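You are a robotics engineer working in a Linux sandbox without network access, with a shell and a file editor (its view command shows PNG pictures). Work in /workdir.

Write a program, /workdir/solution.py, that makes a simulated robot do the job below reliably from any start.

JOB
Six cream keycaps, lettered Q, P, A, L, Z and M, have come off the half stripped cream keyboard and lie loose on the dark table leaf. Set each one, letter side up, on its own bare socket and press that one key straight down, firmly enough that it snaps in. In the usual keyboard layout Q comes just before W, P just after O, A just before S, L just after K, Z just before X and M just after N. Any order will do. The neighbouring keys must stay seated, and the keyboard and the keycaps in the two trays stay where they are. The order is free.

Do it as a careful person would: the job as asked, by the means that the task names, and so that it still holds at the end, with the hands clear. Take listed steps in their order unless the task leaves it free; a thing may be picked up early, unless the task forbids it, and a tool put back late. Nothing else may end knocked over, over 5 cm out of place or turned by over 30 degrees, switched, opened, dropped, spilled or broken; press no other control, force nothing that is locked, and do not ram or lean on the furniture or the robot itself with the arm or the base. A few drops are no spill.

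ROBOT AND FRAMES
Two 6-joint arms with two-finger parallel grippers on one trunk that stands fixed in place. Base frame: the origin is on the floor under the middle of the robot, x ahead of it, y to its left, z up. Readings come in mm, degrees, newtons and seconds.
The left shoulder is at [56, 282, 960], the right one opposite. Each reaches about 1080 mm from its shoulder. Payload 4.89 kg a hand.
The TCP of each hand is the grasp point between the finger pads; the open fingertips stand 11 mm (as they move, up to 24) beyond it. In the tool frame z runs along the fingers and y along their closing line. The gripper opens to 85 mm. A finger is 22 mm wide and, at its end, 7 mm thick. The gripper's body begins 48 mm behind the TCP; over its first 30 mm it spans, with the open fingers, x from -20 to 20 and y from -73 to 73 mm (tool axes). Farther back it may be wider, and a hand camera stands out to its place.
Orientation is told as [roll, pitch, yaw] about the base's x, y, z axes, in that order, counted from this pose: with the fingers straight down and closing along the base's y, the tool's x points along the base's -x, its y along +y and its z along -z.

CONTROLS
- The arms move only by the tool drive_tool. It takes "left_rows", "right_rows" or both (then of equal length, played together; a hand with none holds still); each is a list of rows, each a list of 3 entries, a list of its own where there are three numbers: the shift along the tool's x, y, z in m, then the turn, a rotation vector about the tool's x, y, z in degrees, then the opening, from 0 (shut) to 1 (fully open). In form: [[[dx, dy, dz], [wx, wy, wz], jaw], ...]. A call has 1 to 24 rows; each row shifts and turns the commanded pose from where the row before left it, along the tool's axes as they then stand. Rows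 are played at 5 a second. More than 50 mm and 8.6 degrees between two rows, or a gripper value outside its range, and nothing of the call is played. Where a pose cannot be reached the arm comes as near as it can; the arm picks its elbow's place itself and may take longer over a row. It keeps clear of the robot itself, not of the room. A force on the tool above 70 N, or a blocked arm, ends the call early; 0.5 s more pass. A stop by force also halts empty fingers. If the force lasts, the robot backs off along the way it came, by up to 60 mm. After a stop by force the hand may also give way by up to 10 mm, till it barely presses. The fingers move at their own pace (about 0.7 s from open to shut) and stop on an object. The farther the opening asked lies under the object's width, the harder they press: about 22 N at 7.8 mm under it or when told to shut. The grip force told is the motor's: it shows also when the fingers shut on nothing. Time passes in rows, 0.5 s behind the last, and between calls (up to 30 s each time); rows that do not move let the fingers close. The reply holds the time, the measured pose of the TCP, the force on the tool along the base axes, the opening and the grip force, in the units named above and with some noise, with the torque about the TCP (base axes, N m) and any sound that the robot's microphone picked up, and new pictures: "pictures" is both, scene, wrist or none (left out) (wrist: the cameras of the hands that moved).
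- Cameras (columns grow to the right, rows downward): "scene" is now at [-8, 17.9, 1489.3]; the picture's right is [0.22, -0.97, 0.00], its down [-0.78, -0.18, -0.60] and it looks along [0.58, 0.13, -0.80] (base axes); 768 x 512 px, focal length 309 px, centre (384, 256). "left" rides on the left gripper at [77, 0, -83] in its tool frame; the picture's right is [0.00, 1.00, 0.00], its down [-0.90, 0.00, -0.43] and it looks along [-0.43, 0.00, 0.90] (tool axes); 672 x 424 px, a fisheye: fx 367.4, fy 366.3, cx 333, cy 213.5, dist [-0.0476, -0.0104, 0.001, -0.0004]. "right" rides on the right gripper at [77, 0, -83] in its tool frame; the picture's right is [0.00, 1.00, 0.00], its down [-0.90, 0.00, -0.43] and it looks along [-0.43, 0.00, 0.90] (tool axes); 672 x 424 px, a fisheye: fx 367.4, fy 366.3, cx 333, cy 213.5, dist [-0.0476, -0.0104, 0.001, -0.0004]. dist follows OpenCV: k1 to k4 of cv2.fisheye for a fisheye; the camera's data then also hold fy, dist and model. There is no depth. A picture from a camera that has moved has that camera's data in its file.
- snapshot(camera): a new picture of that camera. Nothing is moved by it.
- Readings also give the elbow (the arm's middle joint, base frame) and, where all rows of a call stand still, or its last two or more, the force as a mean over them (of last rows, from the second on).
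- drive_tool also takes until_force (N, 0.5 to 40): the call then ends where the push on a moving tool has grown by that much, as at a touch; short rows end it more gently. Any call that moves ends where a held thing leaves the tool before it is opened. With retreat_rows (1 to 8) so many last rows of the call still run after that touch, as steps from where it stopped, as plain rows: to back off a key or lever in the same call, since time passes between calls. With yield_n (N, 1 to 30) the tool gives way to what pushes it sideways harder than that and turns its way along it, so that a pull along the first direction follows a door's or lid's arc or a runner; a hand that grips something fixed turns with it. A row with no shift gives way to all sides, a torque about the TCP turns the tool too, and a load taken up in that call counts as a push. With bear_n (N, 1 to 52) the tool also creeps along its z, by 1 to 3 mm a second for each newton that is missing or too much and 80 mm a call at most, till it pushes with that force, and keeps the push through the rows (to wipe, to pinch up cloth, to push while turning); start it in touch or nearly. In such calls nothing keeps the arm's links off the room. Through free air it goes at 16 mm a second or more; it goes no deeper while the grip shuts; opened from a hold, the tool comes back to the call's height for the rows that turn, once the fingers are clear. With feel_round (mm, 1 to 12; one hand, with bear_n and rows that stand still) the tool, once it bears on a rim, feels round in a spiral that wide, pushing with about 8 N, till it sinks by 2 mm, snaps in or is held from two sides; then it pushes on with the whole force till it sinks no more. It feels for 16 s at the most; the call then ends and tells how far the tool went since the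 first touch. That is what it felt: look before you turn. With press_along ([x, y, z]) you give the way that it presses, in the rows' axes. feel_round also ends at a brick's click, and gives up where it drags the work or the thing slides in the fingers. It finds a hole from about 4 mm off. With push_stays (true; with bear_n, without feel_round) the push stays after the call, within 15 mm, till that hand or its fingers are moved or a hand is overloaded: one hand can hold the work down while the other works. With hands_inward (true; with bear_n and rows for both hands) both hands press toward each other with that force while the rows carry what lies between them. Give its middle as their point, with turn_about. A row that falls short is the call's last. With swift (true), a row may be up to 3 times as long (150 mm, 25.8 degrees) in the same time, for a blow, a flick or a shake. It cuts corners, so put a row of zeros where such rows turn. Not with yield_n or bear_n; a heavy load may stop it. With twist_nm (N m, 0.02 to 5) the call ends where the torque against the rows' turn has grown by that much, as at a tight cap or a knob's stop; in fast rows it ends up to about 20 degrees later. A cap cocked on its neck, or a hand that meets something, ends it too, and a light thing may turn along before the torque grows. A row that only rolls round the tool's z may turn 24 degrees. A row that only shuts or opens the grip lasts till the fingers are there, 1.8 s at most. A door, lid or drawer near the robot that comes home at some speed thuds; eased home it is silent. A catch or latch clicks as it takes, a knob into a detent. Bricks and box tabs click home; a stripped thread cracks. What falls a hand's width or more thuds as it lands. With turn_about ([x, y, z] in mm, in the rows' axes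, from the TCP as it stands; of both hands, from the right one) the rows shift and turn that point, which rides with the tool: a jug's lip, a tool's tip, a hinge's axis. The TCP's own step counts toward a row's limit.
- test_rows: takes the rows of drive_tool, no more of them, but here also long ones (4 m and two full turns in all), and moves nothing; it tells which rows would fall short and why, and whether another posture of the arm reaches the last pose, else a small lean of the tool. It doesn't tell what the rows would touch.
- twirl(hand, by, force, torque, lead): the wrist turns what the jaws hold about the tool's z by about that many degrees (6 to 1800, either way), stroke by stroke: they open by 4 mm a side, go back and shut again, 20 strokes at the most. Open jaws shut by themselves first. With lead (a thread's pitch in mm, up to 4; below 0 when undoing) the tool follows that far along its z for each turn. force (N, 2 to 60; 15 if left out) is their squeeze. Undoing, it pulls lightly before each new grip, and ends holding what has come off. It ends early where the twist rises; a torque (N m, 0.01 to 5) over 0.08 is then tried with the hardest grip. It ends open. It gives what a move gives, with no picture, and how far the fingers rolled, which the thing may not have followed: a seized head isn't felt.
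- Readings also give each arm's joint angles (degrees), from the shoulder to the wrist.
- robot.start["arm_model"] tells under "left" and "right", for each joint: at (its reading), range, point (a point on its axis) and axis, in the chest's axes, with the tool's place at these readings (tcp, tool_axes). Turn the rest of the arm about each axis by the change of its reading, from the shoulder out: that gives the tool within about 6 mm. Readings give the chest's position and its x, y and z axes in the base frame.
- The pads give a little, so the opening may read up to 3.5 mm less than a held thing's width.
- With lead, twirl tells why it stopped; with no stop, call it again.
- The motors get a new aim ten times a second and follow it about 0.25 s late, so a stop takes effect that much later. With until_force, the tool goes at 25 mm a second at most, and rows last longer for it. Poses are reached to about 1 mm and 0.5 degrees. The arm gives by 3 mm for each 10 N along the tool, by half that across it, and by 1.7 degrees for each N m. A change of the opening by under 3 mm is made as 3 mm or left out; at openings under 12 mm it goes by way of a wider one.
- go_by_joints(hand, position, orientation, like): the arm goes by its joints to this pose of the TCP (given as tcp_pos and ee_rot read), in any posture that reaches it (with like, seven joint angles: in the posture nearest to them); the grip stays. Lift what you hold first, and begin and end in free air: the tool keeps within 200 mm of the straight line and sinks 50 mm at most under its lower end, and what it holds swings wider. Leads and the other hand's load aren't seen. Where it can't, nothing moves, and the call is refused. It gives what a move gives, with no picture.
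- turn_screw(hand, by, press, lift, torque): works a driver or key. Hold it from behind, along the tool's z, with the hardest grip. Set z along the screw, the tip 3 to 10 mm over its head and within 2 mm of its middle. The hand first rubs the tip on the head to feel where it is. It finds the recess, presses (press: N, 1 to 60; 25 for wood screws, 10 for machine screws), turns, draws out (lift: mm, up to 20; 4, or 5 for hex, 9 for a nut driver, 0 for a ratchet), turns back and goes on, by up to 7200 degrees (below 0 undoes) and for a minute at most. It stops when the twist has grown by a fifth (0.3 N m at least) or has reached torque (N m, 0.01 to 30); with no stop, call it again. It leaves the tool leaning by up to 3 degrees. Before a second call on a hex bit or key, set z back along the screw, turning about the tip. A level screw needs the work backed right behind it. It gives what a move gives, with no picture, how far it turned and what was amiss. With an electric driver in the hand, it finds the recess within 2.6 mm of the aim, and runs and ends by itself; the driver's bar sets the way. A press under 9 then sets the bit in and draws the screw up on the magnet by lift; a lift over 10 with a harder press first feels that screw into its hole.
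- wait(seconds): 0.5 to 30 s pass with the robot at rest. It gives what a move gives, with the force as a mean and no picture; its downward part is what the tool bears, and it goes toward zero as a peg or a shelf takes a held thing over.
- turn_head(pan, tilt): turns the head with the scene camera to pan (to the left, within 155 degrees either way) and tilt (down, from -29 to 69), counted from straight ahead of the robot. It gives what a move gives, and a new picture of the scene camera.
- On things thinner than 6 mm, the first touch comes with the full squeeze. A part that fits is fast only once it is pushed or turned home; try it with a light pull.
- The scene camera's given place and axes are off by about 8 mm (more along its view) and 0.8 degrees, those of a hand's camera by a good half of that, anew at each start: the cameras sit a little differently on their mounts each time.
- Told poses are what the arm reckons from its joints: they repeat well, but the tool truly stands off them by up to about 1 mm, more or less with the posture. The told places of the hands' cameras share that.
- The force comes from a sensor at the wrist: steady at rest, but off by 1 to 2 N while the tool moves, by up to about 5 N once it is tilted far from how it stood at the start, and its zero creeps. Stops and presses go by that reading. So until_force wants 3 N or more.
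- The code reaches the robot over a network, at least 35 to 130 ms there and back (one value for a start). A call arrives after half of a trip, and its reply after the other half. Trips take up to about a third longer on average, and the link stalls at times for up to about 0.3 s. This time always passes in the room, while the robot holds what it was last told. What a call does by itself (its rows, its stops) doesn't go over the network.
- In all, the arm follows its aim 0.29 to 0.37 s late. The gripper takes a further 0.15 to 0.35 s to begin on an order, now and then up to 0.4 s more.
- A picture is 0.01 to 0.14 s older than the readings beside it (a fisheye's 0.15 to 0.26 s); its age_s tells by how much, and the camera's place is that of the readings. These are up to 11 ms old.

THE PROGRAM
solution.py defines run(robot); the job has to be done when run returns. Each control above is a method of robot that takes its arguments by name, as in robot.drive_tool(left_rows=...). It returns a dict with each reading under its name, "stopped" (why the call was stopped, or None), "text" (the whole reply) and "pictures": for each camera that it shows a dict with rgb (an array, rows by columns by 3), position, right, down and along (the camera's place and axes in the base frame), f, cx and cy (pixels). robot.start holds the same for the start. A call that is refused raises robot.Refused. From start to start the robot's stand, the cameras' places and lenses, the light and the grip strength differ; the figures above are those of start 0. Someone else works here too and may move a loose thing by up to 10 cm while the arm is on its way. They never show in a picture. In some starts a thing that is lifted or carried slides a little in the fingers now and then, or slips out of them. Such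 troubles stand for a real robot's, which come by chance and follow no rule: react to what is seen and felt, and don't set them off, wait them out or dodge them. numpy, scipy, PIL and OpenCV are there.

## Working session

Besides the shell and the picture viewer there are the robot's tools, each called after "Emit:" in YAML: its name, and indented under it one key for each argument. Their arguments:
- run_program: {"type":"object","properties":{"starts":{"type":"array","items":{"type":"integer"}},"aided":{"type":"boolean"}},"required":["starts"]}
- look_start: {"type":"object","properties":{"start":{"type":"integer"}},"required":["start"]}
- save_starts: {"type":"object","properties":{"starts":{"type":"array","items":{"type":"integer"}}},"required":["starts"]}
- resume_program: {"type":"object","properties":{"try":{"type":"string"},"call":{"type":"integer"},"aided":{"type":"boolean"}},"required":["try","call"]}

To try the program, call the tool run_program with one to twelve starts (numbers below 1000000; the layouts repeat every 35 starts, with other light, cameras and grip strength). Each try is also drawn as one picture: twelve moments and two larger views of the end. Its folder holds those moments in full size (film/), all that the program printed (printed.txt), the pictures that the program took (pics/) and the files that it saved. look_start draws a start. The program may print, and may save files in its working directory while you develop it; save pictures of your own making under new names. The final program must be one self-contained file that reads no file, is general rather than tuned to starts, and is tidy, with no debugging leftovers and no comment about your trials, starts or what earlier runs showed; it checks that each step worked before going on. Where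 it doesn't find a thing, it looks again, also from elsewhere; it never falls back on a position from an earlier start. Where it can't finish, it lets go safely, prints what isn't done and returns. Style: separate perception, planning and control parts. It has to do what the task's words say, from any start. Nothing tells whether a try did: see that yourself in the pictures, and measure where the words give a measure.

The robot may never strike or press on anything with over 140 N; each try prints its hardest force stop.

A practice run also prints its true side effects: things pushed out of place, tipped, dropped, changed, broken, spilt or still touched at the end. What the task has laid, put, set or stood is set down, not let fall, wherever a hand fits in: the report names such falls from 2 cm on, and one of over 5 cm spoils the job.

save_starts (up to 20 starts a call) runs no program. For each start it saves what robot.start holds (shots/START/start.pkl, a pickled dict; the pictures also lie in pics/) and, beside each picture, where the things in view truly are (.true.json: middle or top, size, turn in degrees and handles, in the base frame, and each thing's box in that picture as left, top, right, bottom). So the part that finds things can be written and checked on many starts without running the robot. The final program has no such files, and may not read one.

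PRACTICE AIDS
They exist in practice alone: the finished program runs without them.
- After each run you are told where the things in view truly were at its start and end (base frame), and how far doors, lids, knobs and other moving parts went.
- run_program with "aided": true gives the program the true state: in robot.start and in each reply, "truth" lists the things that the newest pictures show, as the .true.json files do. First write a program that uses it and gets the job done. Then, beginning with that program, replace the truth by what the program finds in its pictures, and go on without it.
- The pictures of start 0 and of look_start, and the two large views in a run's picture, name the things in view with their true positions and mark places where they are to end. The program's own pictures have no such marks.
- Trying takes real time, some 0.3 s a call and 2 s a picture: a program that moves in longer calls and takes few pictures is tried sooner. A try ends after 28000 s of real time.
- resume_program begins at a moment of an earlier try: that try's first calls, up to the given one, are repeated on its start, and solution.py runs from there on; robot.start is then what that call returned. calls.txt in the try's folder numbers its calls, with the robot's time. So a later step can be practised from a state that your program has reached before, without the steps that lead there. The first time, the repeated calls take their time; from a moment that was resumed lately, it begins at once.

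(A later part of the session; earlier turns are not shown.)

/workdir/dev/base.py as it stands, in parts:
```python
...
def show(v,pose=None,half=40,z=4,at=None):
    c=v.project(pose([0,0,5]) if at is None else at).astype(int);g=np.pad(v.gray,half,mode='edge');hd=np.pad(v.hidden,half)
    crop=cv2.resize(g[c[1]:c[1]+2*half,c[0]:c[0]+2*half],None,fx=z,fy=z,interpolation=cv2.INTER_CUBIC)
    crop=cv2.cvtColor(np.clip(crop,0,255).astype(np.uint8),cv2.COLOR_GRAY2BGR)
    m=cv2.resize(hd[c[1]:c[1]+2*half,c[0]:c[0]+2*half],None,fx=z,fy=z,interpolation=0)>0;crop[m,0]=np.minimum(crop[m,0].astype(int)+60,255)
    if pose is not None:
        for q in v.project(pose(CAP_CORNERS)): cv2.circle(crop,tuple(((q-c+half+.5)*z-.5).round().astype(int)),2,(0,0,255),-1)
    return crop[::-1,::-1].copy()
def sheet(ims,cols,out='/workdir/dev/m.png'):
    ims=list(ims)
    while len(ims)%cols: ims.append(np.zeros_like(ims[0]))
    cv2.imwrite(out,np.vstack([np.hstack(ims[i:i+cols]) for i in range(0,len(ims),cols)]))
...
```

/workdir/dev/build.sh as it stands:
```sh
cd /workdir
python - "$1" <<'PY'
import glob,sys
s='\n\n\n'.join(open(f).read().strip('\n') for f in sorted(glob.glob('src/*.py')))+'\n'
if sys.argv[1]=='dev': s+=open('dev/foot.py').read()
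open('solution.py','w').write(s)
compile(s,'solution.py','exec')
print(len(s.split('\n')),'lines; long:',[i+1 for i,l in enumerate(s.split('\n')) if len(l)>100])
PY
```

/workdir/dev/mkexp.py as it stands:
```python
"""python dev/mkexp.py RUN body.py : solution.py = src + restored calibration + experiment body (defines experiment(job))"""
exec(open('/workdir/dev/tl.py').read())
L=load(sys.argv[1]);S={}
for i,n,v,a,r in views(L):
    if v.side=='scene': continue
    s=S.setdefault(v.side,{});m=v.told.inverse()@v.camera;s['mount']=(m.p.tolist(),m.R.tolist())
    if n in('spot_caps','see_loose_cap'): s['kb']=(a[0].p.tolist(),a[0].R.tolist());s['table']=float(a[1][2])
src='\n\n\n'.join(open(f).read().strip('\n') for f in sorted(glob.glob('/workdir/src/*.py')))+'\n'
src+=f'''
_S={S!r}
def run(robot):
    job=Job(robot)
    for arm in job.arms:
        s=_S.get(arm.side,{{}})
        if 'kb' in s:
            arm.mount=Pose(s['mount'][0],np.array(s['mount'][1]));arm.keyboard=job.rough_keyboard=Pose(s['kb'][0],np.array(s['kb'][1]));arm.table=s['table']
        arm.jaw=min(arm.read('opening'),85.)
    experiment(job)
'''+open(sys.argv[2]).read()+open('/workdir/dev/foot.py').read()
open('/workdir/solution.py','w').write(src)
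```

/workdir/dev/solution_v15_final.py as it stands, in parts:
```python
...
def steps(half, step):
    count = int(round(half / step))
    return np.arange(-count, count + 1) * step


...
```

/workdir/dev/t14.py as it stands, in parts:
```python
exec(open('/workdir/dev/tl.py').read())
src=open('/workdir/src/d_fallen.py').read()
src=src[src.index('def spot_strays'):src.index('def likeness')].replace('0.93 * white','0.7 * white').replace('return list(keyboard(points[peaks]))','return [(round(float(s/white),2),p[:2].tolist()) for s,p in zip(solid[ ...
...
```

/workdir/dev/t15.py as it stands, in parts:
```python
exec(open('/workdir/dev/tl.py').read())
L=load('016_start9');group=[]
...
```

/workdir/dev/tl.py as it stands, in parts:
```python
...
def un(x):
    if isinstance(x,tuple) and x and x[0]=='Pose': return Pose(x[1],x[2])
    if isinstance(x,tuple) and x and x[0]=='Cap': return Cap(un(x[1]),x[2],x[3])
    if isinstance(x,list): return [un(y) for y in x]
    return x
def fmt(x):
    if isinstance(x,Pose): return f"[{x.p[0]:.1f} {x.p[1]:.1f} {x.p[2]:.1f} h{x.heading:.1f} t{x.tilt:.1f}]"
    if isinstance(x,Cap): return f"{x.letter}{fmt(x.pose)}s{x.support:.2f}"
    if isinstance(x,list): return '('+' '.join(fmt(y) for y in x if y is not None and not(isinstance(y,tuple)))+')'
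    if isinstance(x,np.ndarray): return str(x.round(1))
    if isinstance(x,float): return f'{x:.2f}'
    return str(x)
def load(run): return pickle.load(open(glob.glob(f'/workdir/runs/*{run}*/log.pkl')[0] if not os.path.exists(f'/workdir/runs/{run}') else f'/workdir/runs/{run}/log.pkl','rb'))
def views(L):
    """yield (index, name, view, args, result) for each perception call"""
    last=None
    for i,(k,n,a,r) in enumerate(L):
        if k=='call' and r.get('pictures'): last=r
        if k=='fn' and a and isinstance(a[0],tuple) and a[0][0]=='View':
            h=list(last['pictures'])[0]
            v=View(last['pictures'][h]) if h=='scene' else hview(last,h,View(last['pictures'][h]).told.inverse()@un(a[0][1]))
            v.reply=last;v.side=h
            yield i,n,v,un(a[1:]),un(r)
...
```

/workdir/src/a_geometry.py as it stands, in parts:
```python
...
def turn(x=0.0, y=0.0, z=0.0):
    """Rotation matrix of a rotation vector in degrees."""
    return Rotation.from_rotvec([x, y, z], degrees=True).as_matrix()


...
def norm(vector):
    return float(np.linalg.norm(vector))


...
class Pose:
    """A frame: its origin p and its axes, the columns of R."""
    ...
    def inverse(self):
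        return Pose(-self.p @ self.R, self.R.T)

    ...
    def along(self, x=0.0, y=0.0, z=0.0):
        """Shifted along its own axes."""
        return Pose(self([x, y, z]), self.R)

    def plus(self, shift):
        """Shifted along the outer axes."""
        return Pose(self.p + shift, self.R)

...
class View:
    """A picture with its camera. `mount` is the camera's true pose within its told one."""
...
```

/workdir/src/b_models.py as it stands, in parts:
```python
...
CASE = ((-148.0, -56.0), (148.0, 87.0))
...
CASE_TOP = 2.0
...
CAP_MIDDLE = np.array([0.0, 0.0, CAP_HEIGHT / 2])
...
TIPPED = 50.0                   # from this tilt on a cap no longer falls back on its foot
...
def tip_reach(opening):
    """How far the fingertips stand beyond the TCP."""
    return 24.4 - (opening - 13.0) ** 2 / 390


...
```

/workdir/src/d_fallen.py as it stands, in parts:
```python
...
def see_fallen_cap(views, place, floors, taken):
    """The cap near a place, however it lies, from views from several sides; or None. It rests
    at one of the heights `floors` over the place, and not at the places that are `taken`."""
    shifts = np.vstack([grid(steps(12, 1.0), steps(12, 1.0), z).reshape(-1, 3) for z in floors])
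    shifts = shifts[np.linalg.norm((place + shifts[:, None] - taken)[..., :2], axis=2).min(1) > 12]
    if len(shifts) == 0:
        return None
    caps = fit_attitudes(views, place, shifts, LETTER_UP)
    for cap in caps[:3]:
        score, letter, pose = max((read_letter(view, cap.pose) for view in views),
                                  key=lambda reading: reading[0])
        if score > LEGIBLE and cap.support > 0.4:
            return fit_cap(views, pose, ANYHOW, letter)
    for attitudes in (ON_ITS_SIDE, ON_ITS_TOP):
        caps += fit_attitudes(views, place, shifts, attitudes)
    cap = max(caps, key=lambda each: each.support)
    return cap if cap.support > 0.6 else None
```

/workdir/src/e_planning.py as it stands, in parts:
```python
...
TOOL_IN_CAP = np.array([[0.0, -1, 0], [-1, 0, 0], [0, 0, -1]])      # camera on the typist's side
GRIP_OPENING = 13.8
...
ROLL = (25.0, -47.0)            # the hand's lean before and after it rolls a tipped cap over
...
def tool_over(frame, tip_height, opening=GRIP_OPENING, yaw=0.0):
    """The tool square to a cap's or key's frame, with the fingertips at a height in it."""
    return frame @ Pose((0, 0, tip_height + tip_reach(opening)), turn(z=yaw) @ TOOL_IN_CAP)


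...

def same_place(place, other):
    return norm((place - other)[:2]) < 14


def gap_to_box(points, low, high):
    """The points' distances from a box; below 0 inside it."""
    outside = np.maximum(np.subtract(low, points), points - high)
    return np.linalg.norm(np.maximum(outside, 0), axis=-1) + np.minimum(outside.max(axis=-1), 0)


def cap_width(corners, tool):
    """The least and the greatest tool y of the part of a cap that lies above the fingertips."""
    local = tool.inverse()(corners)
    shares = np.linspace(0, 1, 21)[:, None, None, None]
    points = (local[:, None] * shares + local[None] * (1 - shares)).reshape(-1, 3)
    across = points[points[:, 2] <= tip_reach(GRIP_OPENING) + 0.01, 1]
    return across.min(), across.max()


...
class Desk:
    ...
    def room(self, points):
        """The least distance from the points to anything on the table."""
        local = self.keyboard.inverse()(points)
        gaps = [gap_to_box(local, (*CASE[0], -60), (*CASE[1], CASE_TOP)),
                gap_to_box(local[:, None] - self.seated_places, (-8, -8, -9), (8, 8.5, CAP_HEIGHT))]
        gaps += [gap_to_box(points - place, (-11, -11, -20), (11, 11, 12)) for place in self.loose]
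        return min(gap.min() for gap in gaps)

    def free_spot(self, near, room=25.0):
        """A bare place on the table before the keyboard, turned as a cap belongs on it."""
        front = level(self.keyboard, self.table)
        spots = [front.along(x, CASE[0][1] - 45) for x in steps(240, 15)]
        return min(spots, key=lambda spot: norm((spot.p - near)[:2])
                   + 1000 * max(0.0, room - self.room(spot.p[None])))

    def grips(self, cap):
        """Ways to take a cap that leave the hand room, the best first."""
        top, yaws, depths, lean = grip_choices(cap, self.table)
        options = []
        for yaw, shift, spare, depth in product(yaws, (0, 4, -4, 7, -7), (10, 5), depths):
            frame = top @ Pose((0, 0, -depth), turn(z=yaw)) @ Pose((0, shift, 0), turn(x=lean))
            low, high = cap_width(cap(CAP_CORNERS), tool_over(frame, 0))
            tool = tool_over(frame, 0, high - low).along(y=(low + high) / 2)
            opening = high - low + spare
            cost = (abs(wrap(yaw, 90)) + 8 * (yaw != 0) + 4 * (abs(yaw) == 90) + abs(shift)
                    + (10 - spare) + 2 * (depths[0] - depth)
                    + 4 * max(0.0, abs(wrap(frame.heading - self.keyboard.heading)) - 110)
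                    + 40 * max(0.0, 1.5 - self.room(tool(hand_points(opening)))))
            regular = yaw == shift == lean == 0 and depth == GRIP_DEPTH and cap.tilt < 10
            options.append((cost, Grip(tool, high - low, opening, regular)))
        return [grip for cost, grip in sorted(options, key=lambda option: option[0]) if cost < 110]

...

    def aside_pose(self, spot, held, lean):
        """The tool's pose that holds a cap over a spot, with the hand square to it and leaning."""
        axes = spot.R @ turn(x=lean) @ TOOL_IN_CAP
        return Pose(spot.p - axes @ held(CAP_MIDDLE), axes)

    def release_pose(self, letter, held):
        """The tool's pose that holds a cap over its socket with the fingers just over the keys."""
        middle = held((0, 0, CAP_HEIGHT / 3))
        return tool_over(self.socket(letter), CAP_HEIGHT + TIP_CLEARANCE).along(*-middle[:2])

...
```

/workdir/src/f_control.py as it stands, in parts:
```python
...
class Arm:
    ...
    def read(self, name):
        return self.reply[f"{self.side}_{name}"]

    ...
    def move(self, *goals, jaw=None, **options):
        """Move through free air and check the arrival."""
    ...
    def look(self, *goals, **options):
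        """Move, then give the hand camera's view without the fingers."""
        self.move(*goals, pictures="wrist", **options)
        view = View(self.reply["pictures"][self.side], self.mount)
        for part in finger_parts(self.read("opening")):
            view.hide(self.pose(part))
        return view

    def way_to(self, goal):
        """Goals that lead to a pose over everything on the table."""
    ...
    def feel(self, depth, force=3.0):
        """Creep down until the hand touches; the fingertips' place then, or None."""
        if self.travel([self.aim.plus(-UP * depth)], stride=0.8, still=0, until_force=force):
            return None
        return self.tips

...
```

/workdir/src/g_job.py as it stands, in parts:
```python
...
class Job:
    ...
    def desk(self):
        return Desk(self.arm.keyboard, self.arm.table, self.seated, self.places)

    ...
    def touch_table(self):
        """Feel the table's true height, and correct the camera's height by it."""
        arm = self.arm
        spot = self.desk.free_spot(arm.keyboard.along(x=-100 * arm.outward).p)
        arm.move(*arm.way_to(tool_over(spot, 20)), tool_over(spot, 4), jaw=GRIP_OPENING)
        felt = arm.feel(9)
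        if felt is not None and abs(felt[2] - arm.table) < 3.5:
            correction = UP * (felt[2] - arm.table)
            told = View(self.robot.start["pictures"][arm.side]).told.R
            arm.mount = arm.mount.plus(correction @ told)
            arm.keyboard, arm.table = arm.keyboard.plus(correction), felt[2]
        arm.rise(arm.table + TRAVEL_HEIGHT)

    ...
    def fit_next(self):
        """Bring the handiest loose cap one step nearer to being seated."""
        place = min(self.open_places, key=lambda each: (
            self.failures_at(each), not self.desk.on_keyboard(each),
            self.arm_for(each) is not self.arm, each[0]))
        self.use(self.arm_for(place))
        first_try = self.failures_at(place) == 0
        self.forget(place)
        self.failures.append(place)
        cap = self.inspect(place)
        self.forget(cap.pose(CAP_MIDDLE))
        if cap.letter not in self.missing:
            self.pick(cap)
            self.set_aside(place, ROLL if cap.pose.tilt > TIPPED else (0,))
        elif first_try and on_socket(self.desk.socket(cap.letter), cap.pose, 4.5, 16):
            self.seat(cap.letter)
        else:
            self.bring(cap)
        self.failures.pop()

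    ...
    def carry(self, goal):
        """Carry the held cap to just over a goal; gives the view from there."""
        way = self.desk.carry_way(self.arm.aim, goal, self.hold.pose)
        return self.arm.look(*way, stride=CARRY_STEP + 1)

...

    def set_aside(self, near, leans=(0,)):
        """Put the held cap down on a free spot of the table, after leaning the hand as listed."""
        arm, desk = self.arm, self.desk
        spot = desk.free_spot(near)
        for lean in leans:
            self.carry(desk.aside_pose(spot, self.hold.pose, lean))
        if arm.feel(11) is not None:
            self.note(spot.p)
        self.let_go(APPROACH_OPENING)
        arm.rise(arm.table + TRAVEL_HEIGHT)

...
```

Emit:
resume_program:
  try: "015_start9"
  call: 3

```text
start 9: the program ran to its end; ended at 63 s after 25 calls; force stops 0; side effects: key q tipped; key a tipped; picture: runs/017_start9/film.png
truly, at the start (base frame, mm): half stripped keyboard middle [843.0, 50.0, 790.0], turned -90.0 degrees; keycap middle [730.0, 280.0, 785.0], turned -90.0 degrees; keycap middle [730.0, -180.0, 785.0], turned -90.0 degrees; keycap middle [790.0, -280.0, 785.0], turned -90.0 degrees; keycap middle [809.0, 118.0, 805.0], turned -90.0 degrees; keycap middle [809.0, 99.0, 805.0], turned -90.0 degrees; keycap middle [827.0, 127.0, 807.0], turned -90.0 degrees; keycap middle [790.0, 350.0, 785.0], turned -90.0 degrees; keycap middle [809.0, 80.0, 805.0], turned -90.0 degrees; keycap middle [827.0, 108.0, 807.0], turned -90.0 degrees; keycap middle [846.0, 132.0, 808.0], turned -90.0 degrees; keycap middle [827.0, 89.0, 807.0], turned -90.0 degrees; keycap middle [809.0, 61.0, 805.0], turned -90.0 degrees; keycap middle [846.0, 113.0, 808.0], turned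 -90.0 degrees; keycap middle [827.0, 70.0, 807.0], turned -90.0 degrees; keycap middle [809.0, 42.0, 805.0], turned -90.0 degrees
truly, at the end (base frame, mm): half stripped keyboard middle [843.0, 50.0, 790.0], turned -90.0 degrees; keycap middle [732.0, 171.0, 788.0], turned -88.0 degrees; keycap middle [809.0, 118.0, 805.0], turned -90.0 degrees; keycap middle [827.0, 127.0, 807.0], turned -90.0 degrees; keycap middle [809.0, 99.0, 805.0], turned -90.0 degrees; keycap middle [731.0, 260.0, 788.0], turned -90.0 degrees; keycap middle [827.0, 108.0, 807.0], turned -90.0 degrees; keycap middle [846.0, 132.0, 808.0], turned -90.0 degrees; keycap middle [809.0, 80.0, 805.0], turned -90.0 degrees; keycap middle [827.0, 89.0, 807.0], turned -90.0 degrees; keycap middle [846.0, 113.0, 808.0], turned -90.0 degrees; keycap middle [809.0, 61.0, 805.0], turned -90.0 degrees; keycap middle [846.0, 94.0, 808.0], turned -90.0 degrees; keycap middle [827.0, 70.0, 807.0], turned -90.0 degrees; keycap middle [846.0, 75.0, 808.0], turned -90.0 degrees; keycap middle [809.0, 42.0, 805.0], turned -90.0 degrees
olution.py", line 1551, in run
    try: _run(_Proxy(robot))
         ~~~~^^^^^^^^^^^^^^^
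  File "solution.py", line 1490, in run
    experiment(job)
    ~~~~~~~~~~^^^^^
  File "solution.py", line 1510, in experiment
    job.set_aside(np.array([730,(y+ky)*(.9 if times==1 else .5),0]),ROLL)
    ~~~~~~~~~~~~~^^^^^^^^^^^^^^^^^^^^^^^^^^^^^^^^^^^^^^^^^^^^^^^^^^^^^^^^
  File "solution.py", line 1539, in g
    try: r = f(*a, **k)
             ~^^^^^^^^^
  File "solution.py", line 1398, in set_aside
    arm.rise(arm.table + TRAVEL_HEIGHT)
    ~~~~~~~~^^^^^^^^^^^^^^^^^^^^^^^^^^^
  File "solution.py", line 1054, in rise
    self.move(self.aim.plus(UP * (height - self.tips[2])))
    ~~~~~~~~~^^^^^^^^^^^^^^^^^^^^^^^^^^^^^^^^^^^^^^^^^^^^^
  File "solution.py", line 1021, in move
    raise Trouble(f"the {self.side} arm fell {norm(shift):.0f} mm short")
<run_path>.Trouble: the left arm fell 10 mm short
```

```bash
cd /workdir && python dev/tl.py 017_start9 | cut -c1-140 | tail -32; python - <<'E'
exec(open('/workdir/dev/tl.py').read())
L=load('017_start9');ims=[]
for i,(k,n,a,r) in enumerate(L):
    if k=='call' and r.get('pictures'):
        im=list(r['pictures'].values())[0]['rgb'][::-1,::-1,::-1].copy();cv2.putText(im,f'{i}',(5,15),0,.5,(0,255,255),1);ims.append(im)
print(L[-3][3]['text'][:1500] if L[-3][0]=='call' else L[-2][3]['text'][:900])
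sheet(ims[1:3],2)
E
```

```text
24   = see_loose_cap None[733.7 258.0 779.6 h-9.1 t0.0]s0.55
25    c13 l [730.5, 268.1, 858.2] [0.2, -0.2, 69.5] F [-0.   0.1  0.2] o 45.4   P
26   = see_loose_cap None
27    c14 l [730.8, 249.5, 858.1] [0.3, 0.1, -70.1] F [-0.1  0.2  0.2] o 45.4   P
28   = see_loose_cap None[731.2 254.4 779.6 h80.7 t0.0]s0.50
29   = see_fallen_cap None[725.9 258.7 788.1 h89.8 t96.0]s0.86
30   = inspect None[725.9 258.7 788.1 h89.8 t96.0]s0.86
31 > inspect ([790.  350.  779.6])
32    c15 l [799.9, 349.5, 858.1] [0.1, 0.1, -0.2] F [0.1 0.4 0. ] o 45.4   P
33   = see_loose_cap A[790.1 348.9 779.6 h-90.5 t0.0]s0.82
34   = inspect A[790.1 348.9 779.6 h-90.5 t0.0]s0.82
35    c16 l [774.6, 349.3, 820.9] [0.3, -25.1, -0.6] F [-0.2 -0.8  0. ] o 24.5   
36    c17 l [779.3, 349.5, 809.9] [0.3, -25.1, -0.7] F [-0.7 -1.2  0. ] o 24.5   
37    c18 l [779.3, 349.5, 809.9] [0.3, -25.1, -0.7] F [-0.8 -1.2 -0. ] o 13.7   
38    c19 l [779.3, 349.5, 809.9] [0.3, -25.1, -0.7] F [-0.8 -1.2 -0. ] o 17.6   
39    c20 l [779.3, 349.5, 809.9] [0.3, -25.1, -0.7] F [-0.8 -1.3 -0. ] o 13.7   
40 > set_aside ([730. 175.   0.] (25.00 -47.00))
41 > carry ([716.7 169.0 804.2 h179.8 t155.0])
42    c21 l [716.4, 168.7, 814.0] [0.3, -25.2, -0.2] F [-0.4 -1.1 -0.2] o 13.7   P
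43   = carry ('View', ('Pose', array([609.03, 171.41, 856.51]), array([[-0.  ,  0.63,  0.78],
       [ 1.  , -0.  ,  0.  ],
       [ 0.01,  0.78, -0.63]])))
44 > carry ([747.2 168.9 797.0 h179.8 t133.0])
45    c22 l [746.3, 168.6, 812.5] [0.2, 44.4, -0.1] F [ 2.6  1.2 -0.7] o 13.7   P
46   = carry ('View', ('Pose', array([748.82, 170.9 , 927.91]), array([[ 0.  ,  0.95, -0.31],
       [ 1.  , -0.  ,  0.01],
       [ 0.  , -0.31, -0.95]])))
47    c23 l [746.0, 168.6, 810.0] [0.2, 44.5, -0.1] F [ 2.6  1.6 -0.6] o 13.7 stopped in row 7 (left hand): the force on the tool changed by
48 > let_go (30.00)
49    c24 l [746.0, 168.6, 810.0] [0.2, 44.5, -0.1] F [ 2.4  1.6 -0.2] o 30.2   
51    c25 l [744.3, 169.7, 840.2] [0.2, 44.3, -0.1] F [ 2.7  0.9 -0.8] o 30.2   
52 ! set_aside the left arm fell 10 mm short
time: 63.0
left_tcp_pos: [744.3, 169.7, 840.2]
left_ee_rot: [0.2, 44.3, -0.1]
left_contact_force: [2.7, 0.9, -0.8]
left_moment: [-0.07, 0.34, 0.09]
left_opening: 30.2
left_finger_force: 0.1
left_joint angles: [7.8, 80.8, 0.0, 1.1, 37.9, 84.8, 5.5]
left_elbow: [475.0, 356.0, 1028.1]
left hand out of reach, approached as far as the arm can: row 1 (row 1: joint 3 at its end (1 is at the shoulder); short by 11.0 mm and 0.0 degrees)
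right_tcp_pos: [600.0, -399.8, 1029.9]
right_ee_rot: [0.0, 0.0, 0.0]
right_contact_force: [0.3, 0.0, -0.4]
right_moment: [-0.01, 0.05, 0.0]
right_opening: 85.3
right_finger_force: 0.0
right_joint angles: [-12.2, 6.4, 0.0, 100.0, 106.4, 90.0, -12.2]
right_elbow: [108.1, -423.0, 1382.0]
left joints allow a turn about the tool's z of: [180.0, -170.0]
chest position: [-0.1, 0.0, 959.9]
chest axes: [[1.0, 0.0, 0.0], [0.0, 1.0, 0.0], [0.0, 0.0, 1.0]]
head pan, tilt: [0.
```

View /workdir/dev/m.png

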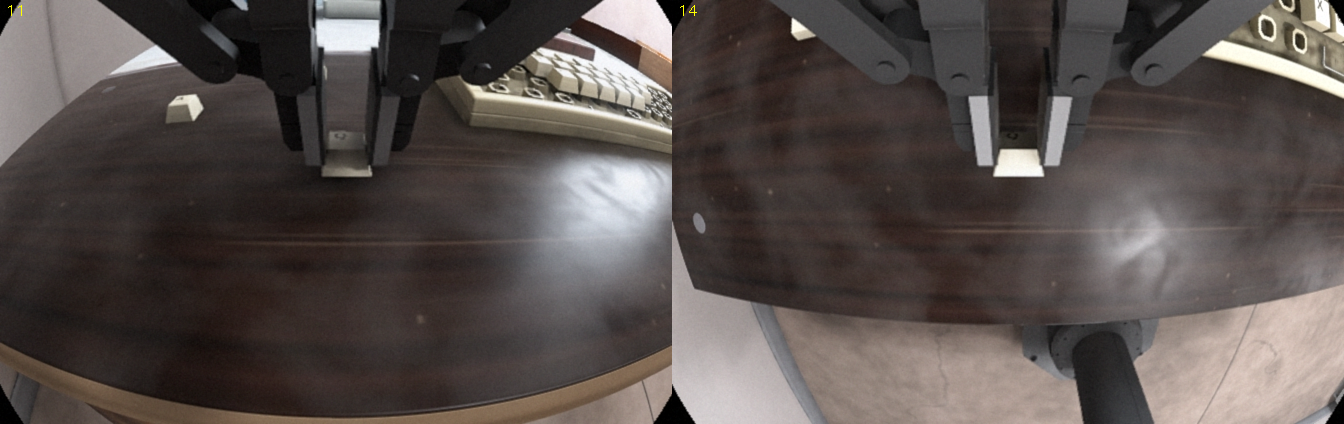

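```bash
cd /workdir && python - <<'E'
s=open('src/d_fallen.py').read()
s=s.replace("cap.support > 0.6 else","cap.support > 0.76 else")
open('src/d_fallen.py','w').write(s)
s=open('src/e_planning.py').read()
old=s[s.index('    def aside_pose('):s.index('    def release_pose(')]
s=s.replace(old,'')
s=s.replace('''def same_place(''','''def aside_poses(spot, held, roll_side):
    """The tool's poses for putting a held cap on a spot: as it is if `roll_side` is 0, else rolled
    over by one face, with the hand leaning to the left (1) or right (-1) at the end."""
    stages = [(0, ROLL[0]), *((90 * roll_side, lean) for lean in ROLL)] if roll_side else [(0, 0)]
    turned = [spot.R @ turn(z=yaw) @ turn(x=lean) @ TOOL_IN_CAP for yaw, lean in stages]
    return [Pose(spot.p - axes @ held(CAP_MIDDLE), axes) for axes in turned]


def same_place(''')
open('src/e_planning.py','w').write(s)
s=open('src/g_job.py').read()
s=s.replace('''            self.set_aside(place, ROLL if cap.pose.tilt > TIPPED else (0,))''','''            self.set_aside(place, roll=cap.pose.tilt > TIPPED)''')
old=s[s.index('    def set_aside('):s.index('        if arm.feel(11)')]
new='''    def set_aside(self, near, roll=False):
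        """Put the held cap down on a free spot of the table, rolled over by one face if asked."""
        arm = self.arm
        spot = self.desk.free_spot(near, 50 if roll else 25)
        for pose in aside_poses(spot, self.hold.pose, roll * arm.outward):
            self.carry(pose)
'''
s=s.replace(old,new)
open('src/g_job.py','w').write(s)
s=open('src/e_planning.py').read()
s=s.replace('''        spots = [front.along(x, CASE[0][1] - 45) for x in steps(240, 15)]
        return min(spots, key=lambda spot: norm((spot.p - near)[:2])
                   + 1000 * max(0.0, room - self.room(spot.p[None])))''','''        spots = [front.along(x, CASE[0][1] - 45) for x in steps(210, 15)]
        return min(spots, key=lambda spot: norm((spot.p - near)[:2]) + sum(
            1000 * max(0.0, room - norm((spot.p - place)[:2])) for place in self.loose))''').replace("near, room=25.0)","near, room=36.0)").replace('''"""A bare place on the table before the keyboard, turned as a cap belongs on it."""''','''"""A place on the table before the keyboard with no loose cap within `room` of it."""''')
open('src/e_planning.py','w').write(s)
s=open('src/g_job.py').read()
s=s.replace("50 if roll else 25","60 if roll else 36")
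open('src/g_job.py','w').write(s)
s=open('dev/x_roll.py').read()
s=s.replace("job.set_aside(np.array([730,(y+ky)*(.9 if times==1 else .5),0]),ROLL)","job.set_aside(np.array([730,(y+ky)*(.9 if times==1 else .3),0]),True)").replace("else .5","else .3")
open('dev/x_roll.py','w').write(s)
E
python dev/mkexp.py 015_start9 dev/x_roll.py
```

```text
(no output)
```

Emit:
resume_program:
  try: "015_start9"
  call: 3

```text
start 9: the program ran to its end; ended at 85 s after 31 calls; force stops 0; side effects: key q tipped; key a tipped; picture: runs/018_start9/film.png
truly, at the start (base frame, mm): half stripped keyboard middle [843.0, 50.0, 790.0], turned -90.0 degrees; keycap middle [730.0, 280.0, 785.0], turned -90.0 degrees; keycap middle [730.0, -180.0, 785.0], turned -90.0 degrees; keycap middle [790.0, -280.0, 785.0], turned -90.0 degrees; keycap middle [809.0, 118.0, 805.0], turned -90.0 degrees; keycap middle [809.0, 99.0, 805.0], turned -90.0 degrees; keycap middle [827.0, 127.0, 807.0], turned -90.0 degrees; keycap middle [790.0, 350.0, 785.0], turned -90.0 degrees; keycap middle [809.0, 80.0, 805.0], turned -90.0 degrees; keycap middle [827.0, 108.0, 807.0], turned -90.0 degrees; keycap middle [846.0, 132.0, 808.0], turned -90.0 degrees; keycap middle [827.0, 89.0, 807.0], turned -90.0 degrees; keycap middle [809.0, 61.0, 805.0], turned -90.0 degrees; keycap middle [846.0, 113.0, 808.0], turned -90.0 degrees; keycap middle [827.0, 70.0, 807.0], turned -90.0 degrees; keycap middle [809.0, 42.0, 805.0], turned -90.0 degrees
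truly, at the end (base frame, mm): half stripped keyboard middle [843.0, 50.0, 790.0], turned -90.0 degrees; keycap middle [727.0, 113.0, 788.0], turned 0.0 degrees; keycap middle [809.0, 99.0, 805.0], turned -90.0 degrees; keycap middle [809.0, 118.0, 805.0], turned -90.0 degrees; keycap middle [809.0, 80.0, 805.0], turned -90.0 degrees; keycap middle [809.0, 61.0, 805.0], turned -90.0 degrees; keycap middle [827.0, 108.0, 807.0], turned -90.0 degrees; keycap middle [827.0, 89.0, 807.0], turned -90.0 degrees; keycap middle [809.0, 42.0, 805.0], turned -90.0 degrees; keycap middle [827.0, 127.0, 807.0], turned -90.0 degrees; keycap middle [827.0, 70.0, 807.0], turned -90.0 degrees; keycap middle [827.0, 51.0, 807.0], turned -90.0 degrees; keycap middle [846.0, 94.0, 808.0], turned -90.0 degrees; keycap middle [846.0, 113.0, 808.0], turned -90.0 degrees; keycap middle [846.0, 75.0, 808.0], turned -90.0 degrees; keycap middle [827.0, 32.0, 807.0], turned -90.0 degrees
 call last):
  File "solution.py", line 1554, in run
    try: _run(_Proxy(robot))
         ~~~~^^^^^^^^^^^^^^^
  File "solution.py", line 1493, in run
    experiment(job)
    ~~~~~~~~~~^^^^^
  File "solution.py", line 1506, in experiment
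    g=[g for g in job.desk.grips(cap.pose)]
                  ~~~~~~~~~~~~~~^^^^^^^^^^
  File "solution.py", line 843, in grips
    low, high = cap_width(cap(CAP_CORNERS), tool_over(frame, 0))
                ~~~~~~~~~^^^^^^^^^^^^^^^^^^^^^^^^^^^^^^^^^^^^^^^
  File "solution.py", line 776, in cap_width
    return across.min(), across.max()
           ~~~~~~~~~~^^
    return umr_minimum(a, axis, None, out, keepdims, initial, where)
ValueError: zero-size array to reduction operation minimum which has no identity
```

```bash
cd /workdir && python - <<'E'
s=open('src/e_planning.py').read()
s=s.replace('''            frame = top @ Pose((0, 0, -depth), turn(z=yaw)) @ Pose((0, shift, 0), turn(x=lean))
''','''            frame = (top @ Pose((0, 0, -depth), turn(z=yaw) @ turn(x=lean))).along(y=shift)
''')
s=s.replace('''    across = points[points[:, 2] <= tip_reach(GRIP_OPENING) + 0.01, 1]
''','''    across = points[points[:, 2] <= max(tip_reach(GRIP_OPENING) + 0.01, local[:, 2].min()), 1]
''')
s=s.replace('''    points = (local[:, None] * shares + local[None] * (1 - shares)).reshape(-1, 3)
    across''','''    points = (local[None] + shares * (local[:, None] - local[None])).reshape(-1, 3)
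    across''')
s=s.replace('''        """The least distance from the points to anything on the table."""
        local = self.keyboard.inverse()(points)
        gaps = [gap_to_box(local, (*CASE[0], -60), (*CASE[1], CASE_TOP)),''','''        """The least distance from the points to the table or anything on it."""
        local = self.keyboard.inverse()(points)
        gaps = [points[:, 2] - self.table, gap_to_box(local, (*CASE[0], -60), (*CASE[1], CASE_TOP)),''')
open('src/e_planning.py','w').write(s)
E
python dev/mkexp.py 015_start9 dev/x_roll.py
```

```text
(no output)
```

Emit:
resume_program:
  try: "015_start9"
  call: 3

```text
start 9: the program ran to its end; ended at 208 s after 74 calls; force stops 0; side effects: key q tipped; key a tipped; key z tipped; picture: runs/019_start9/film.png
truly, at the start (base frame, mm): half stripped keyboard middle [843.0, 50.0, 790.0], turned -90.0 degrees; keycap middle [730.0, 280.0, 785.0], turned -90.0 degrees; keycap middle [730.0, -180.0, 785.0], turned -90.0 degrees; keycap middle [790.0, -280.0, 785.0], turned -90.0 degrees; keycap middle [809.0, 118.0, 805.0], turned -90.0 degrees; keycap middle [809.0, 99.0, 805.0], turned -90.0 degrees; keycap middle [827.0, 127.0, 807.0], turned -90.0 degrees; keycap middle [790.0, 350.0, 785.0], turned -90.0 degrees; keycap middle [809.0, 80.0, 805.0], turned -90.0 degrees; keycap middle [827.0, 108.0, 807.0], turned -90.0 degrees; keycap middle [846.0, 132.0, 808.0], turned -90.0 degrees; keycap middle [827.0, 89.0, 807.0], turned -90.0 degrees; keycap middle [809.0, 61.0, 805.0], turned -90.0 degrees; keycap middle [846.0, 113.0, 808.0], turned -90.0 degrees; keycap middle [827.0, 70.0, 807.0], turned -90.0 degrees; keycap middle [809.0, 42.0, 805.0], turned -90.0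 degrees
truly, at the end (base frame, mm): half stripped keyboard middle [843.0, 50.0, 790.0], turned -90.0 degrees; keycap middle [726.0, -165.0, 788.0], turned 178.0 degrees; keycap middle [827.0, 13.0, 807.0], turned -90.0 degrees; keycap middle [846.0, -1.0, 808.0], turned -90.0 degrees; keycap middle [809.0, 42.0, 805.0], turned -90.0 degrees; keycap middle [827.0, 32.0, 807.0], turned -90.0 degrees; keycap middle [846.0, 18.0, 808.0], turned -90.0 degrees; keycap middle [809.0, 61.0, 805.0], turned -90.0 degrees; keycap middle [827.0, 51.0, 807.0], turned -90.0 degrees; keycap middle [846.0, 37.0, 808.0], turned -90.0 degrees; keycap middle [809.0, 80.0, 805.0], turned -90.0 degrees; keycap middle [827.0, 70.0, 807.0], turned -90.0 degrees; keycap middle [846.0, 56.0, 808.0], turned -90.0 degrees; keycap middle [846.0, 75.0, 808.0], turned -90.0 degrees; keycap middle [827.0, 89.0, 807.0], turned -90.0 degrees; keycap middle [726.0, 110.0, 785.0], turned 7.0 degrees
Traceback (most recent call last):
  File "solution.py", line 1554, in run
    try: _run(_Proxy(robot))
         ~~~~^^^^^^^^^^^^^^^
  File "solution.py", line 1493, in run
    experiment(job)
    ~~~~~~~~~~^^^^^
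  File "solution.py", line 1505, in experiment
    cap=job.inspect(place)
  File "solution.py", line 1542, in g
    try: r = f(*a, **k)
             ~^^^^^^^^^
  File "solution.py", line 1294, in inspect
    raise Trouble("no cap lies where one was seen")
<run_path>.Trouble: no cap lies where one was seen
```

```bash
cd /workdir && python dev/tl.py 019_start9 | grep -v "carry\|\[ \|let_go" | cut -c1-125 | tail -22; python dev/tl.py 019_start9 | grep fallen; python - <<'E'
exec(open('/workdir/dev/tl.py').read())
L=load('019_start9');ims=[];G=[]
for i,n,v,a,r in views(L):
    if n=='see_loose_cap': G.append((v,a[1]))
res=[(i,un(r)) for i,(k,n,a,r) in enumerate(L) if k=='fn' and n=='see_fallen_cap']
idx=[i for i,n,v,a,r in views(L) if n=='see_loose_cap']
for i,c in res:
    for j,(v,p) in list((j,g) for j,g in zip(idx,G) if j<i)[-3:]:
        ims.append(show(v,c.pose if c else None,half=40,z=3,at=None if c else p))
sheet(ims,6)
E
```

```text
129   = see_loose_cap None
130    c61 r [730.7, -170.6, 858.3] [0.1, -0.1, -69.9] F [0.4 0.8 0.1] o 44.6   P
131   = see_loose_cap None[728.1 -167.2 779.9 h12.1 t0.0]s0.58
132   = see_fallen_cap None[726.4 -160.8 787.8 h-3.6 t97.0]s0.93
133   = inspect None[726.4 -160.8 787.8 h-3.6 t97.0]s0.93
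136   = see_loose_cap M[850.3 -181.3 779.9 h-90.1 t0.0]s0.82
137   = inspect M[850.3 -181.3 779.9 h-90.1 t0.0]s0.82
138    c63 r [834.3, -181.7, 820.8] [0.1, -24.8, -0.3] F [-0.1 -0.2  0.2] o 23.8   
139    c64 r [840.0, -181.5, 809.5] [0.1, -24.8, -0.3] F [-0.2 -0.6  0.3] o 23.8   
140    c65 r [839.9, -181.5, 809.8] [0.1, -24.8, -0.3] F [-0.2 -0.5  0.9] o 12.2   
141 > set_aside ([730. -54.   0.] True)
       [-0.  ,  0.77, -0.64]])))
146    c67 r [726.8, -46.0, 815.3] [0.0, -24.9, -90.1] F [-0.7 -0.4  0.1] o 11.5   P
       [-0.  , -0.64, -0.77],
       [-0.  ,  0.77, -0.64]])))
151    c69 r [727.1, -76.7, 804.5] [0.3, 47.2, -90.0] F [1.7 1.3 0.5] o 11.5 stopped in row 14 (right hand): the force on the
157 > inspect ([727.3 -56.1 779.9])
159   = see_loose_cap None
161   = see_loose_cap None
163   = see_loose_cap None
164   = see_fallen_cap None
165 ! inspect no cap lies where one was seen
32   = see_fallen_cap None[727.2 257.1 787.6 h-179.0 t97.3]s0.94
67   = see_fallen_cap None[728.9 107.0 787.6 h176.1 t96.9]s0.95
97   = see_fallen_cap None[726.0 109.7 789.8 h6.7 t177.6]s0.93
132   = see_fallen_cap None[726.4 -160.8 787.8 h-3.6 t97.0]s0.93
164   = see_fallen_cap None
```

View /workdir/dev/m.png

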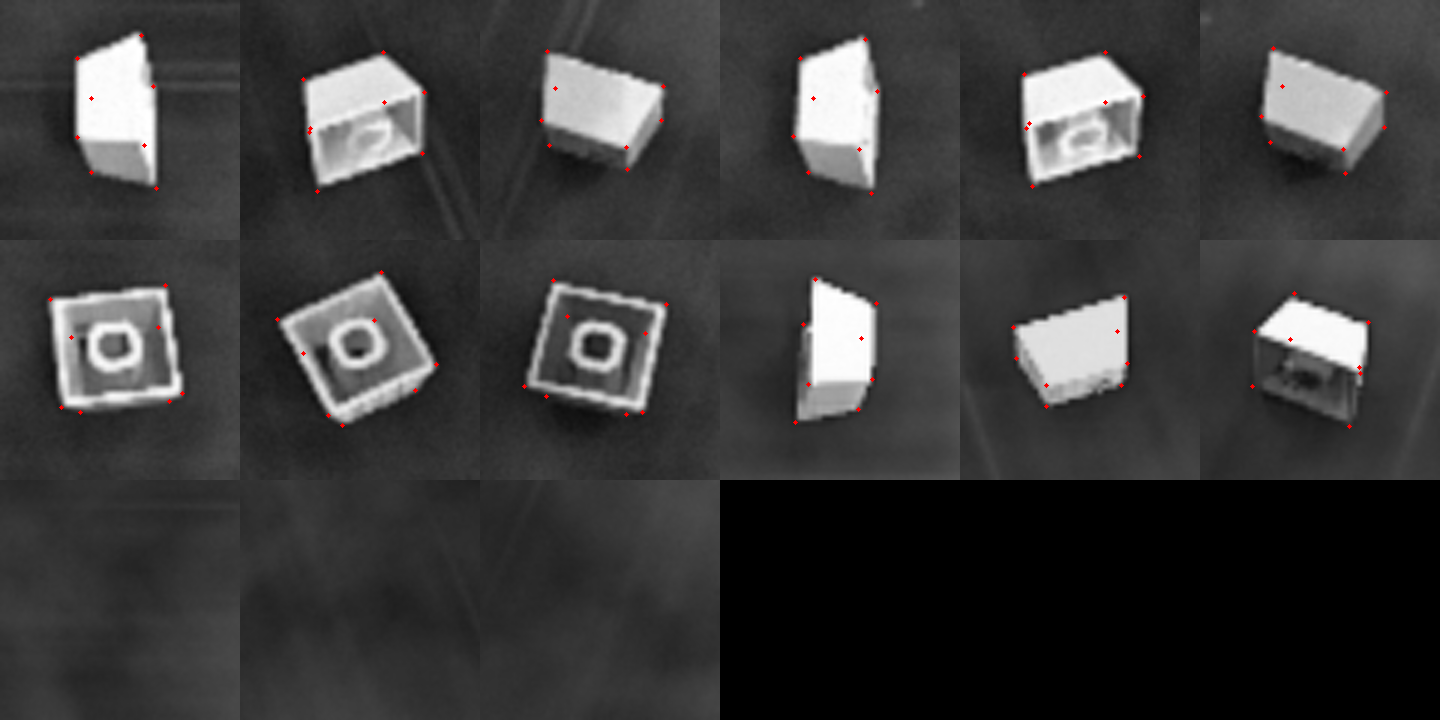

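```bash
cd /workdir && bash dev/build.sh dev; tail -1 runs/019_start9/calls.txt; tail -1 runs/016_start9/calls.txt
```

```text
1523 lines; long: [1517]
77 208.2 s drive_tool
75 179.3 s drive_tool
```

Emit:
resume_program:
  try: "019_start9"
  call: 74

```text
start 9: the program ran to its end; ended at 236 s after 13 calls; force stops 0; side effects: key q tipped; key a tipped; key z tipped; picture: runs/020_start9/film.png
truly, at the start (base frame, mm): half stripped keyboard middle [843.0, 50.0, 790.0], turned -90.0 degrees; keycap middle [730.0, 280.0, 785.0], turned -90.0 degrees; keycap middle [730.0, -180.0, 785.0], turned -90.0 degrees; keycap middle [790.0, -280.0, 785.0], turned -90.0 degrees; keycap middle [809.0, 118.0, 805.0], turned -90.0 degrees; keycap middle [809.0, 99.0, 805.0], turned -90.0 degrees; keycap middle [827.0, 127.0, 807.0], turned -90.0 degrees; keycap middle [790.0, 350.0, 785.0], turned -90.0 degrees; keycap middle [809.0, 80.0, 805.0], turned -90.0 degrees; keycap middle [827.0, 108.0, 807.0], turned -90.0 degrees; keycap middle [846.0, 132.0, 808.0], turned -90.0 degrees; keycap middle [827.0, 89.0, 807.0], turned -90.0 degrees; keycap middle [809.0, 61.0, 805.0], turned -90.0 degrees; keycap middle [846.0, 113.0, 808.0], turned -90.0 degrees; keycap middle [827.0, 70.0, 807.0], turned -90.0 degrees; keycap middle [809.0, 42.0, 805.0], turned -90.0 degrees
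truly, at the end (base frame, mm): half stripped keyboard middle [843.0, 50.0, 790.0], turned -90.0 degrees; keycap middle [726.0, 110.0, 785.0], turned 7.0 degrees; keycap middle [809.0, 118.0, 805.0], turned -90.0 degrees; keycap middle [809.0, 99.0, 805.0], turned -90.0 degrees; keycap middle [827.0, 127.0, 807.0], turned -90.0 degrees; keycap middle [727.0, 263.0, 788.0], turned 1.0 degrees; keycap middle [809.0, 80.0, 805.0], turned -90.0 degrees; keycap middle [827.0, 108.0, 807.0], turned -90.0 degrees; keycap middle [827.0, 89.0, 807.0], turned -90.0 degrees; keycap middle [846.0, 132.0, 808.0], turned -90.0 degrees; keycap middle [809.0, 61.0, 805.0], turned -90.0 degrees; keycap middle [846.0, 113.0, 808.0], turned -90.0 degrees; keycap middle [827.0, 70.0, 807.0], turned -90.0 degrees; keycap middle [846.0, 94.0, 808.0], turned -90.0 degrees; keycap middle [809.0, 42.0, 805.0], turned -90.0 degrees; keycap middle [846.0, 75.0, 808.0], turned -90.0 degrees
st):
  File "solution.py", line 1520, in run
    try: _run(_Proxy(robot))
         ~~~~^^^^^^^^^^^^^^^
  File "solution.py", line 1482, in run
    job.do()
    ~~~~~~^^
  File "solution.py", line 1508, in g
    try: r = f(*a, **k)
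             ~^^^^^^^^^
  File "solution.py", line 1154, in do
    searches = 0 if self.search() else searches + 1
                    ~~~~~~~~~~~^^
  File "solution.py", line 1508, in g
    try: r = f(*a, **k)
             ~^^^^^^^^^
  File "solution.py", line 1269, in search
    self.use(arm)
    ~~~~~~~~^^^^^
  File "solution.py", line 1180, in use
    self.touch_table()
    ~~~~~~~~~~~~~~~~^^
  File "solution.py", line 1508, in g
    try: r = f(*a, **k)
             ~^^^^^^^^^
  File "solution.py", line 1214, in touch_table
    told = View(self.robot.start["pictures"][arm.side]).told.R
                ~~~~~~~~~~~~~~~~~~~~~~~~~~~~^^^^^^^^^^
KeyError: 'left'
```

Emit:
resume_program:
  try: "016_start9"
  call: 72

```text
start 9: the program ran to its end; ended at 207 s after 13 calls; force stops 0; side effects: none; picture: runs/021_start9/film.png
truly, at the start (base frame, mm): half stripped keyboard middle [843.0, 50.0, 790.0], turned -90.0 degrees; keycap middle [730.0, 280.0, 785.0], turned -90.0 degrees; keycap middle [730.0, -180.0, 785.0], turned -90.0 degrees; keycap middle [790.0, -280.0, 785.0], turned -90.0 degrees; keycap middle [809.0, 118.0, 805.0], turned -90.0 degrees; keycap middle [809.0, 99.0, 805.0], turned -90.0 degrees; keycap middle [827.0, 127.0, 807.0], turned -90.0 degrees; keycap middle [790.0, 350.0, 785.0], turned -90.0 degrees; keycap middle [809.0, 80.0, 805.0], turned -90.0 degrees; keycap middle [827.0, 108.0, 807.0], turned -90.0 degrees; keycap middle [846.0, 132.0, 808.0], turned -90.0 degrees; keycap middle [827.0, 89.0, 807.0], turned -90.0 degrees; keycap middle [809.0, 61.0, 805.0], turned -90.0 degrees; keycap middle [846.0, 113.0, 808.0], turned -90.0 degrees; keycap middle [827.0, 70.0, 807.0], turned -90.0 degrees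; keycap middle [809.0, 42.0, 805.0], turned -90.0 degrees
truly, at the end (base frame, mm): half stripped keyboard middle [843.0, 50.0, 790.0], turned -90.0 degrees; keycap middle [793.0, 139.0, 801.0], turned -90.0 degrees; keycap middle [809.0, 118.0, 805.0], turned -90.0 degrees; keycap middle [812.0, 189.0, 807.0], turned -93.0 degrees; keycap middle [809.0, 99.0, 805.0], turned -90.0 degrees; keycap middle [827.0, 127.0, 807.0], turned -90.0 degrees; keycap middle [809.0, 80.0, 805.0], turned -90.0 degrees; keycap middle [827.0, 108.0, 807.0], turned -90.0 degrees; keycap middle [838.0, 172.0, 807.0], turned -90.0 degrees; keycap middle [827.0, 89.0, 807.0], turned -90.0 degrees; keycap middle [846.0, 132.0, 808.0], turned -90.0 degrees; keycap middle [809.0, 61.0, 805.0], turned -90.0 degrees; keycap middle [846.0, 113.0, 808.0], turned -90.0 degrees; keycap middle [827.0, 70.0, 807.0], turned -90.0 degrees; keycap middle [846.0, 94.0, 808.0], turned -90.0 degrees; keycap middle [809.0, 42.0, 805.0], turned -90.0 degrees
st):
  File "solution.py", line 1520, in run
    try: _run(_Proxy(robot))
         ~~~~^^^^^^^^^^^^^^^
  File "solution.py", line 1482, in run
    job.do()
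    ~~~~~~^^
  File "solution.py", line 1508, in g
    try: r = f(*a, **k)
             ~^^^^^^^^^
  File "solution.py", line 1154, in do
    searches = 0 if self.search() else searches + 1
                    ~~~~~~~~~~~^^
  File "solution.py", line 1508, in g
    try: r = f(*a, **k)
             ~^^^^^^^^^
  File "solution.py", line 1269, in search
    self.use(arm)
    ~~~~~~~~^^^^^
  File "solution.py", line 1180, in use
    self.touch_table()
    ~~~~~~~~~~~~~~~~^^
  File "solution.py", line 1508, in g
    try: r = f(*a, **k)
             ~^^^^^^^^^
  File "solution.py", line 1214, in touch_table
    told = View(self.robot.start["pictures"][arm.side]).told.R
                ~~~~~~~~~~~~~~~~~~~~~~~~~~~~^^^^^^^^^^
KeyError: 'left'
```

```bash
cd /workdir && python - <<'E'
s=open('src/g_job.py').read()
s=s.replace('''        arm.move(*arm.way_to(tool_over(spot, 20)), tool_over(spot, 4), jaw=GRIP_OPENING)
''','''        view = arm.look(*arm.way_to(tool_over(spot, 20)), tool_over(spot, 4), jaw=GRIP_OPENING)
''').replace('''            told = View(self.robot.start["pictures"][arm.side]).told.R
            arm.mount = arm.mount.plus(correction @ told)
''','''            arm.mount = arm.mount.plus(correction @ view.told.R)
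''')
open('src/g_job.py','w').write(s)
E
bash dev/build.sh dev
cat > dev/steps.py <<'E'
exec(open('/workdir/dev/tl.py').read())
for run in sys.argv[1:]:
    L=load(run);out=[]
    for i,(k,n,a,r) in enumerate(L):
        if k=='fn' and n=='inspect': out.append(f'\n{i} '+fmt(un(r)))
        if k=='raise' and n in('fit_next','recover','search'): out.append(f'\n{i} !{r[:70]} at {fmt(place)}')
        if k=='enter' and n=='inspect': place=a[1]
        if k=='enter' and n in('slide','set_aside','press_home','search','set_on_socket'): out.append(n)
        if k=='fn' and n=='pick': out.append(f'grip w{un(r)[1]:.1f}')
        if k=='fn' and n=='spot_strays': out.append(f'strays{len(r)}')
        if k=='call' and r.get('heard') and r['heard']!='snap': out.append(r['heard'])
    print(run,' '.join(out))
E
```

```text
1522 lines; long: [1516]
```

Emit:
resume_program:
  try: "019_start9"
  call: 74

```text
start 9: the program ran to its end; ended at 692 s after 240 calls; force stops 0; side effects: none; picture: runs/022_start9/film.png
truly, at the start (base frame, mm): half stripped keyboard middle [843.0, 50.0, 790.0], turned -90.0 degrees; keycap middle [730.0, 280.0, 785.0], turned -90.0 degrees; keycap middle [730.0, -180.0, 785.0], turned -90.0 degrees; keycap middle [790.0, -280.0, 785.0], turned -90.0 degrees; keycap middle [809.0, 118.0, 805.0], turned -90.0 degrees; keycap middle [809.0, 99.0, 805.0], turned -90.0 degrees; keycap middle [827.0, 127.0, 807.0], turned -90.0 degrees; keycap middle [790.0, 350.0, 785.0], turned -90.0 degrees; keycap middle [809.0, 80.0, 805.0], turned -90.0 degrees; keycap middle [827.0, 108.0, 807.0], turned -90.0 degrees; keycap middle [846.0, 132.0, 808.0], turned -90.0 degrees; keycap middle [827.0, 89.0, 807.0], turned -90.0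 degrees; keycap middle [809.0, 61.0, 805.0], turned -90.0 degrees; keycap middle [846.0, 113.0, 808.0], turned -90.0 degrees; keycap middle [827.0, 70.0, 807.0], turned -90.0 degrees; keycap middle [809.0, 42.0, 805.0], turned -90.0 degrees
truly, at the end (base frame, mm): half stripped keyboard middle [843.0, 50.0, 790.0], turned -90.0 degrees; keycap middle [809.0, 137.0, 805.0], turned -90.0 degrees; keycap middle [828.0, 146.0, 807.0], turned -90.0 degrees; keycap middle [847.0, 150.0, 808.0], turned -90.0 degrees; keycap middle [809.0, 118.0, 805.0], turned -90.0 degrees; keycap middle [828.0, 127.0, 807.0], turned -90.0 degrees; keycap middle [847.0, 131.0, 808.0], turned -90.0 degrees; keycap middle [809.0, 99.0, 805.0], turned -90.0 degrees; keycap middle [828.0, 108.0, 807.0], turned -90.0 degrees; keycap middle [847.0, 112.0, 808.0], turned -90.0 degrees; keycap middle [809.0, 80.0, 805.0], turned -90.0 degrees; keycap middle [828.0, 89.0, 807.0], turned -90.0 degrees
All caps are seated.
```

Emit:
resume_program:
  try: "016_start9"
  call: 72

```text
start 9: the program ran to its end; ended at 616 s after 223 calls; force stops 0; side effects: none; picture: runs/023_start9/film.png
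truly, at the start (base frame, mm): half stripped keyboard middle [843.0, 50.0, 790.0], turned -90.0 degrees; keycap middle [730.0, 280.0, 785.0], turned -90.0 degrees; keycap middle [730.0, -180.0, 785.0], turned -90.0 degrees; keycap middle [790.0, -280.0, 785.0], turned -90.0 degrees; keycap middle [809.0, 118.0, 805.0], turned -90.0 degrees; keycap middle [809.0, 99.0, 805.0], turned -90.0 degrees; keycap middle [827.0, 127.0, 807.0], turned -90.0 degrees; keycap middle [790.0, 350.0, 785.0], turned -90.0 degrees; keycap middle [809.0, 80.0, 805.0], turned -90.0 degrees; keycap middle [827.0, 108.0, 807.0], turned -90.0 degrees; keycap middle [846.0, 132.0, 808.0], turned -90.0 degrees; keycap middle [827.0, 89.0, 807.0], turned -90.0 degrees; keycap middle [809.0, 61.0, 805.0], turned -90.0 degrees; keycap middle [846.0, 113.0, 808.0], turned -90.0 degrees; keycap middle [827.0, 70.0, 807.0], turned -90.0 degrees; keycap middle [809.0, 42.0, 805.0], turned -90.0 degrees
truly, at the end (base frame, mm): half stripped keyboard middle [843.0, 50.0, 790.0], turned -90.0 degrees; keycap middle [809.0, 137.0, 805.0], turned -90.0 degrees; keycap middle [828.0, 146.0, 807.0], turned -90.0 degrees; keycap middle [847.0, 151.0, 808.0], turned -90.0 degrees; keycap middle [809.0, 118.0, 805.0], turned -90.0 degrees; keycap middle [828.0, 127.0, 807.0], turned -90.0 degrees; keycap middle [847.0, 132.0, 808.0], turned -90.0 degrees; keycap middle [809.0, 99.0, 805.0], turned -90.0 degrees; keycap middle [828.0, 108.0, 807.0], turned -90.0 degrees; keycap middle [847.0, 113.0, 808.0], turned -90.0 degrees; keycap middle [809.0, 80.0, 805.0], turned -90.0 degrees; keycap middle [828.0, 89.0, 807.0], turned -90.0 degrees
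All caps are seated.
```

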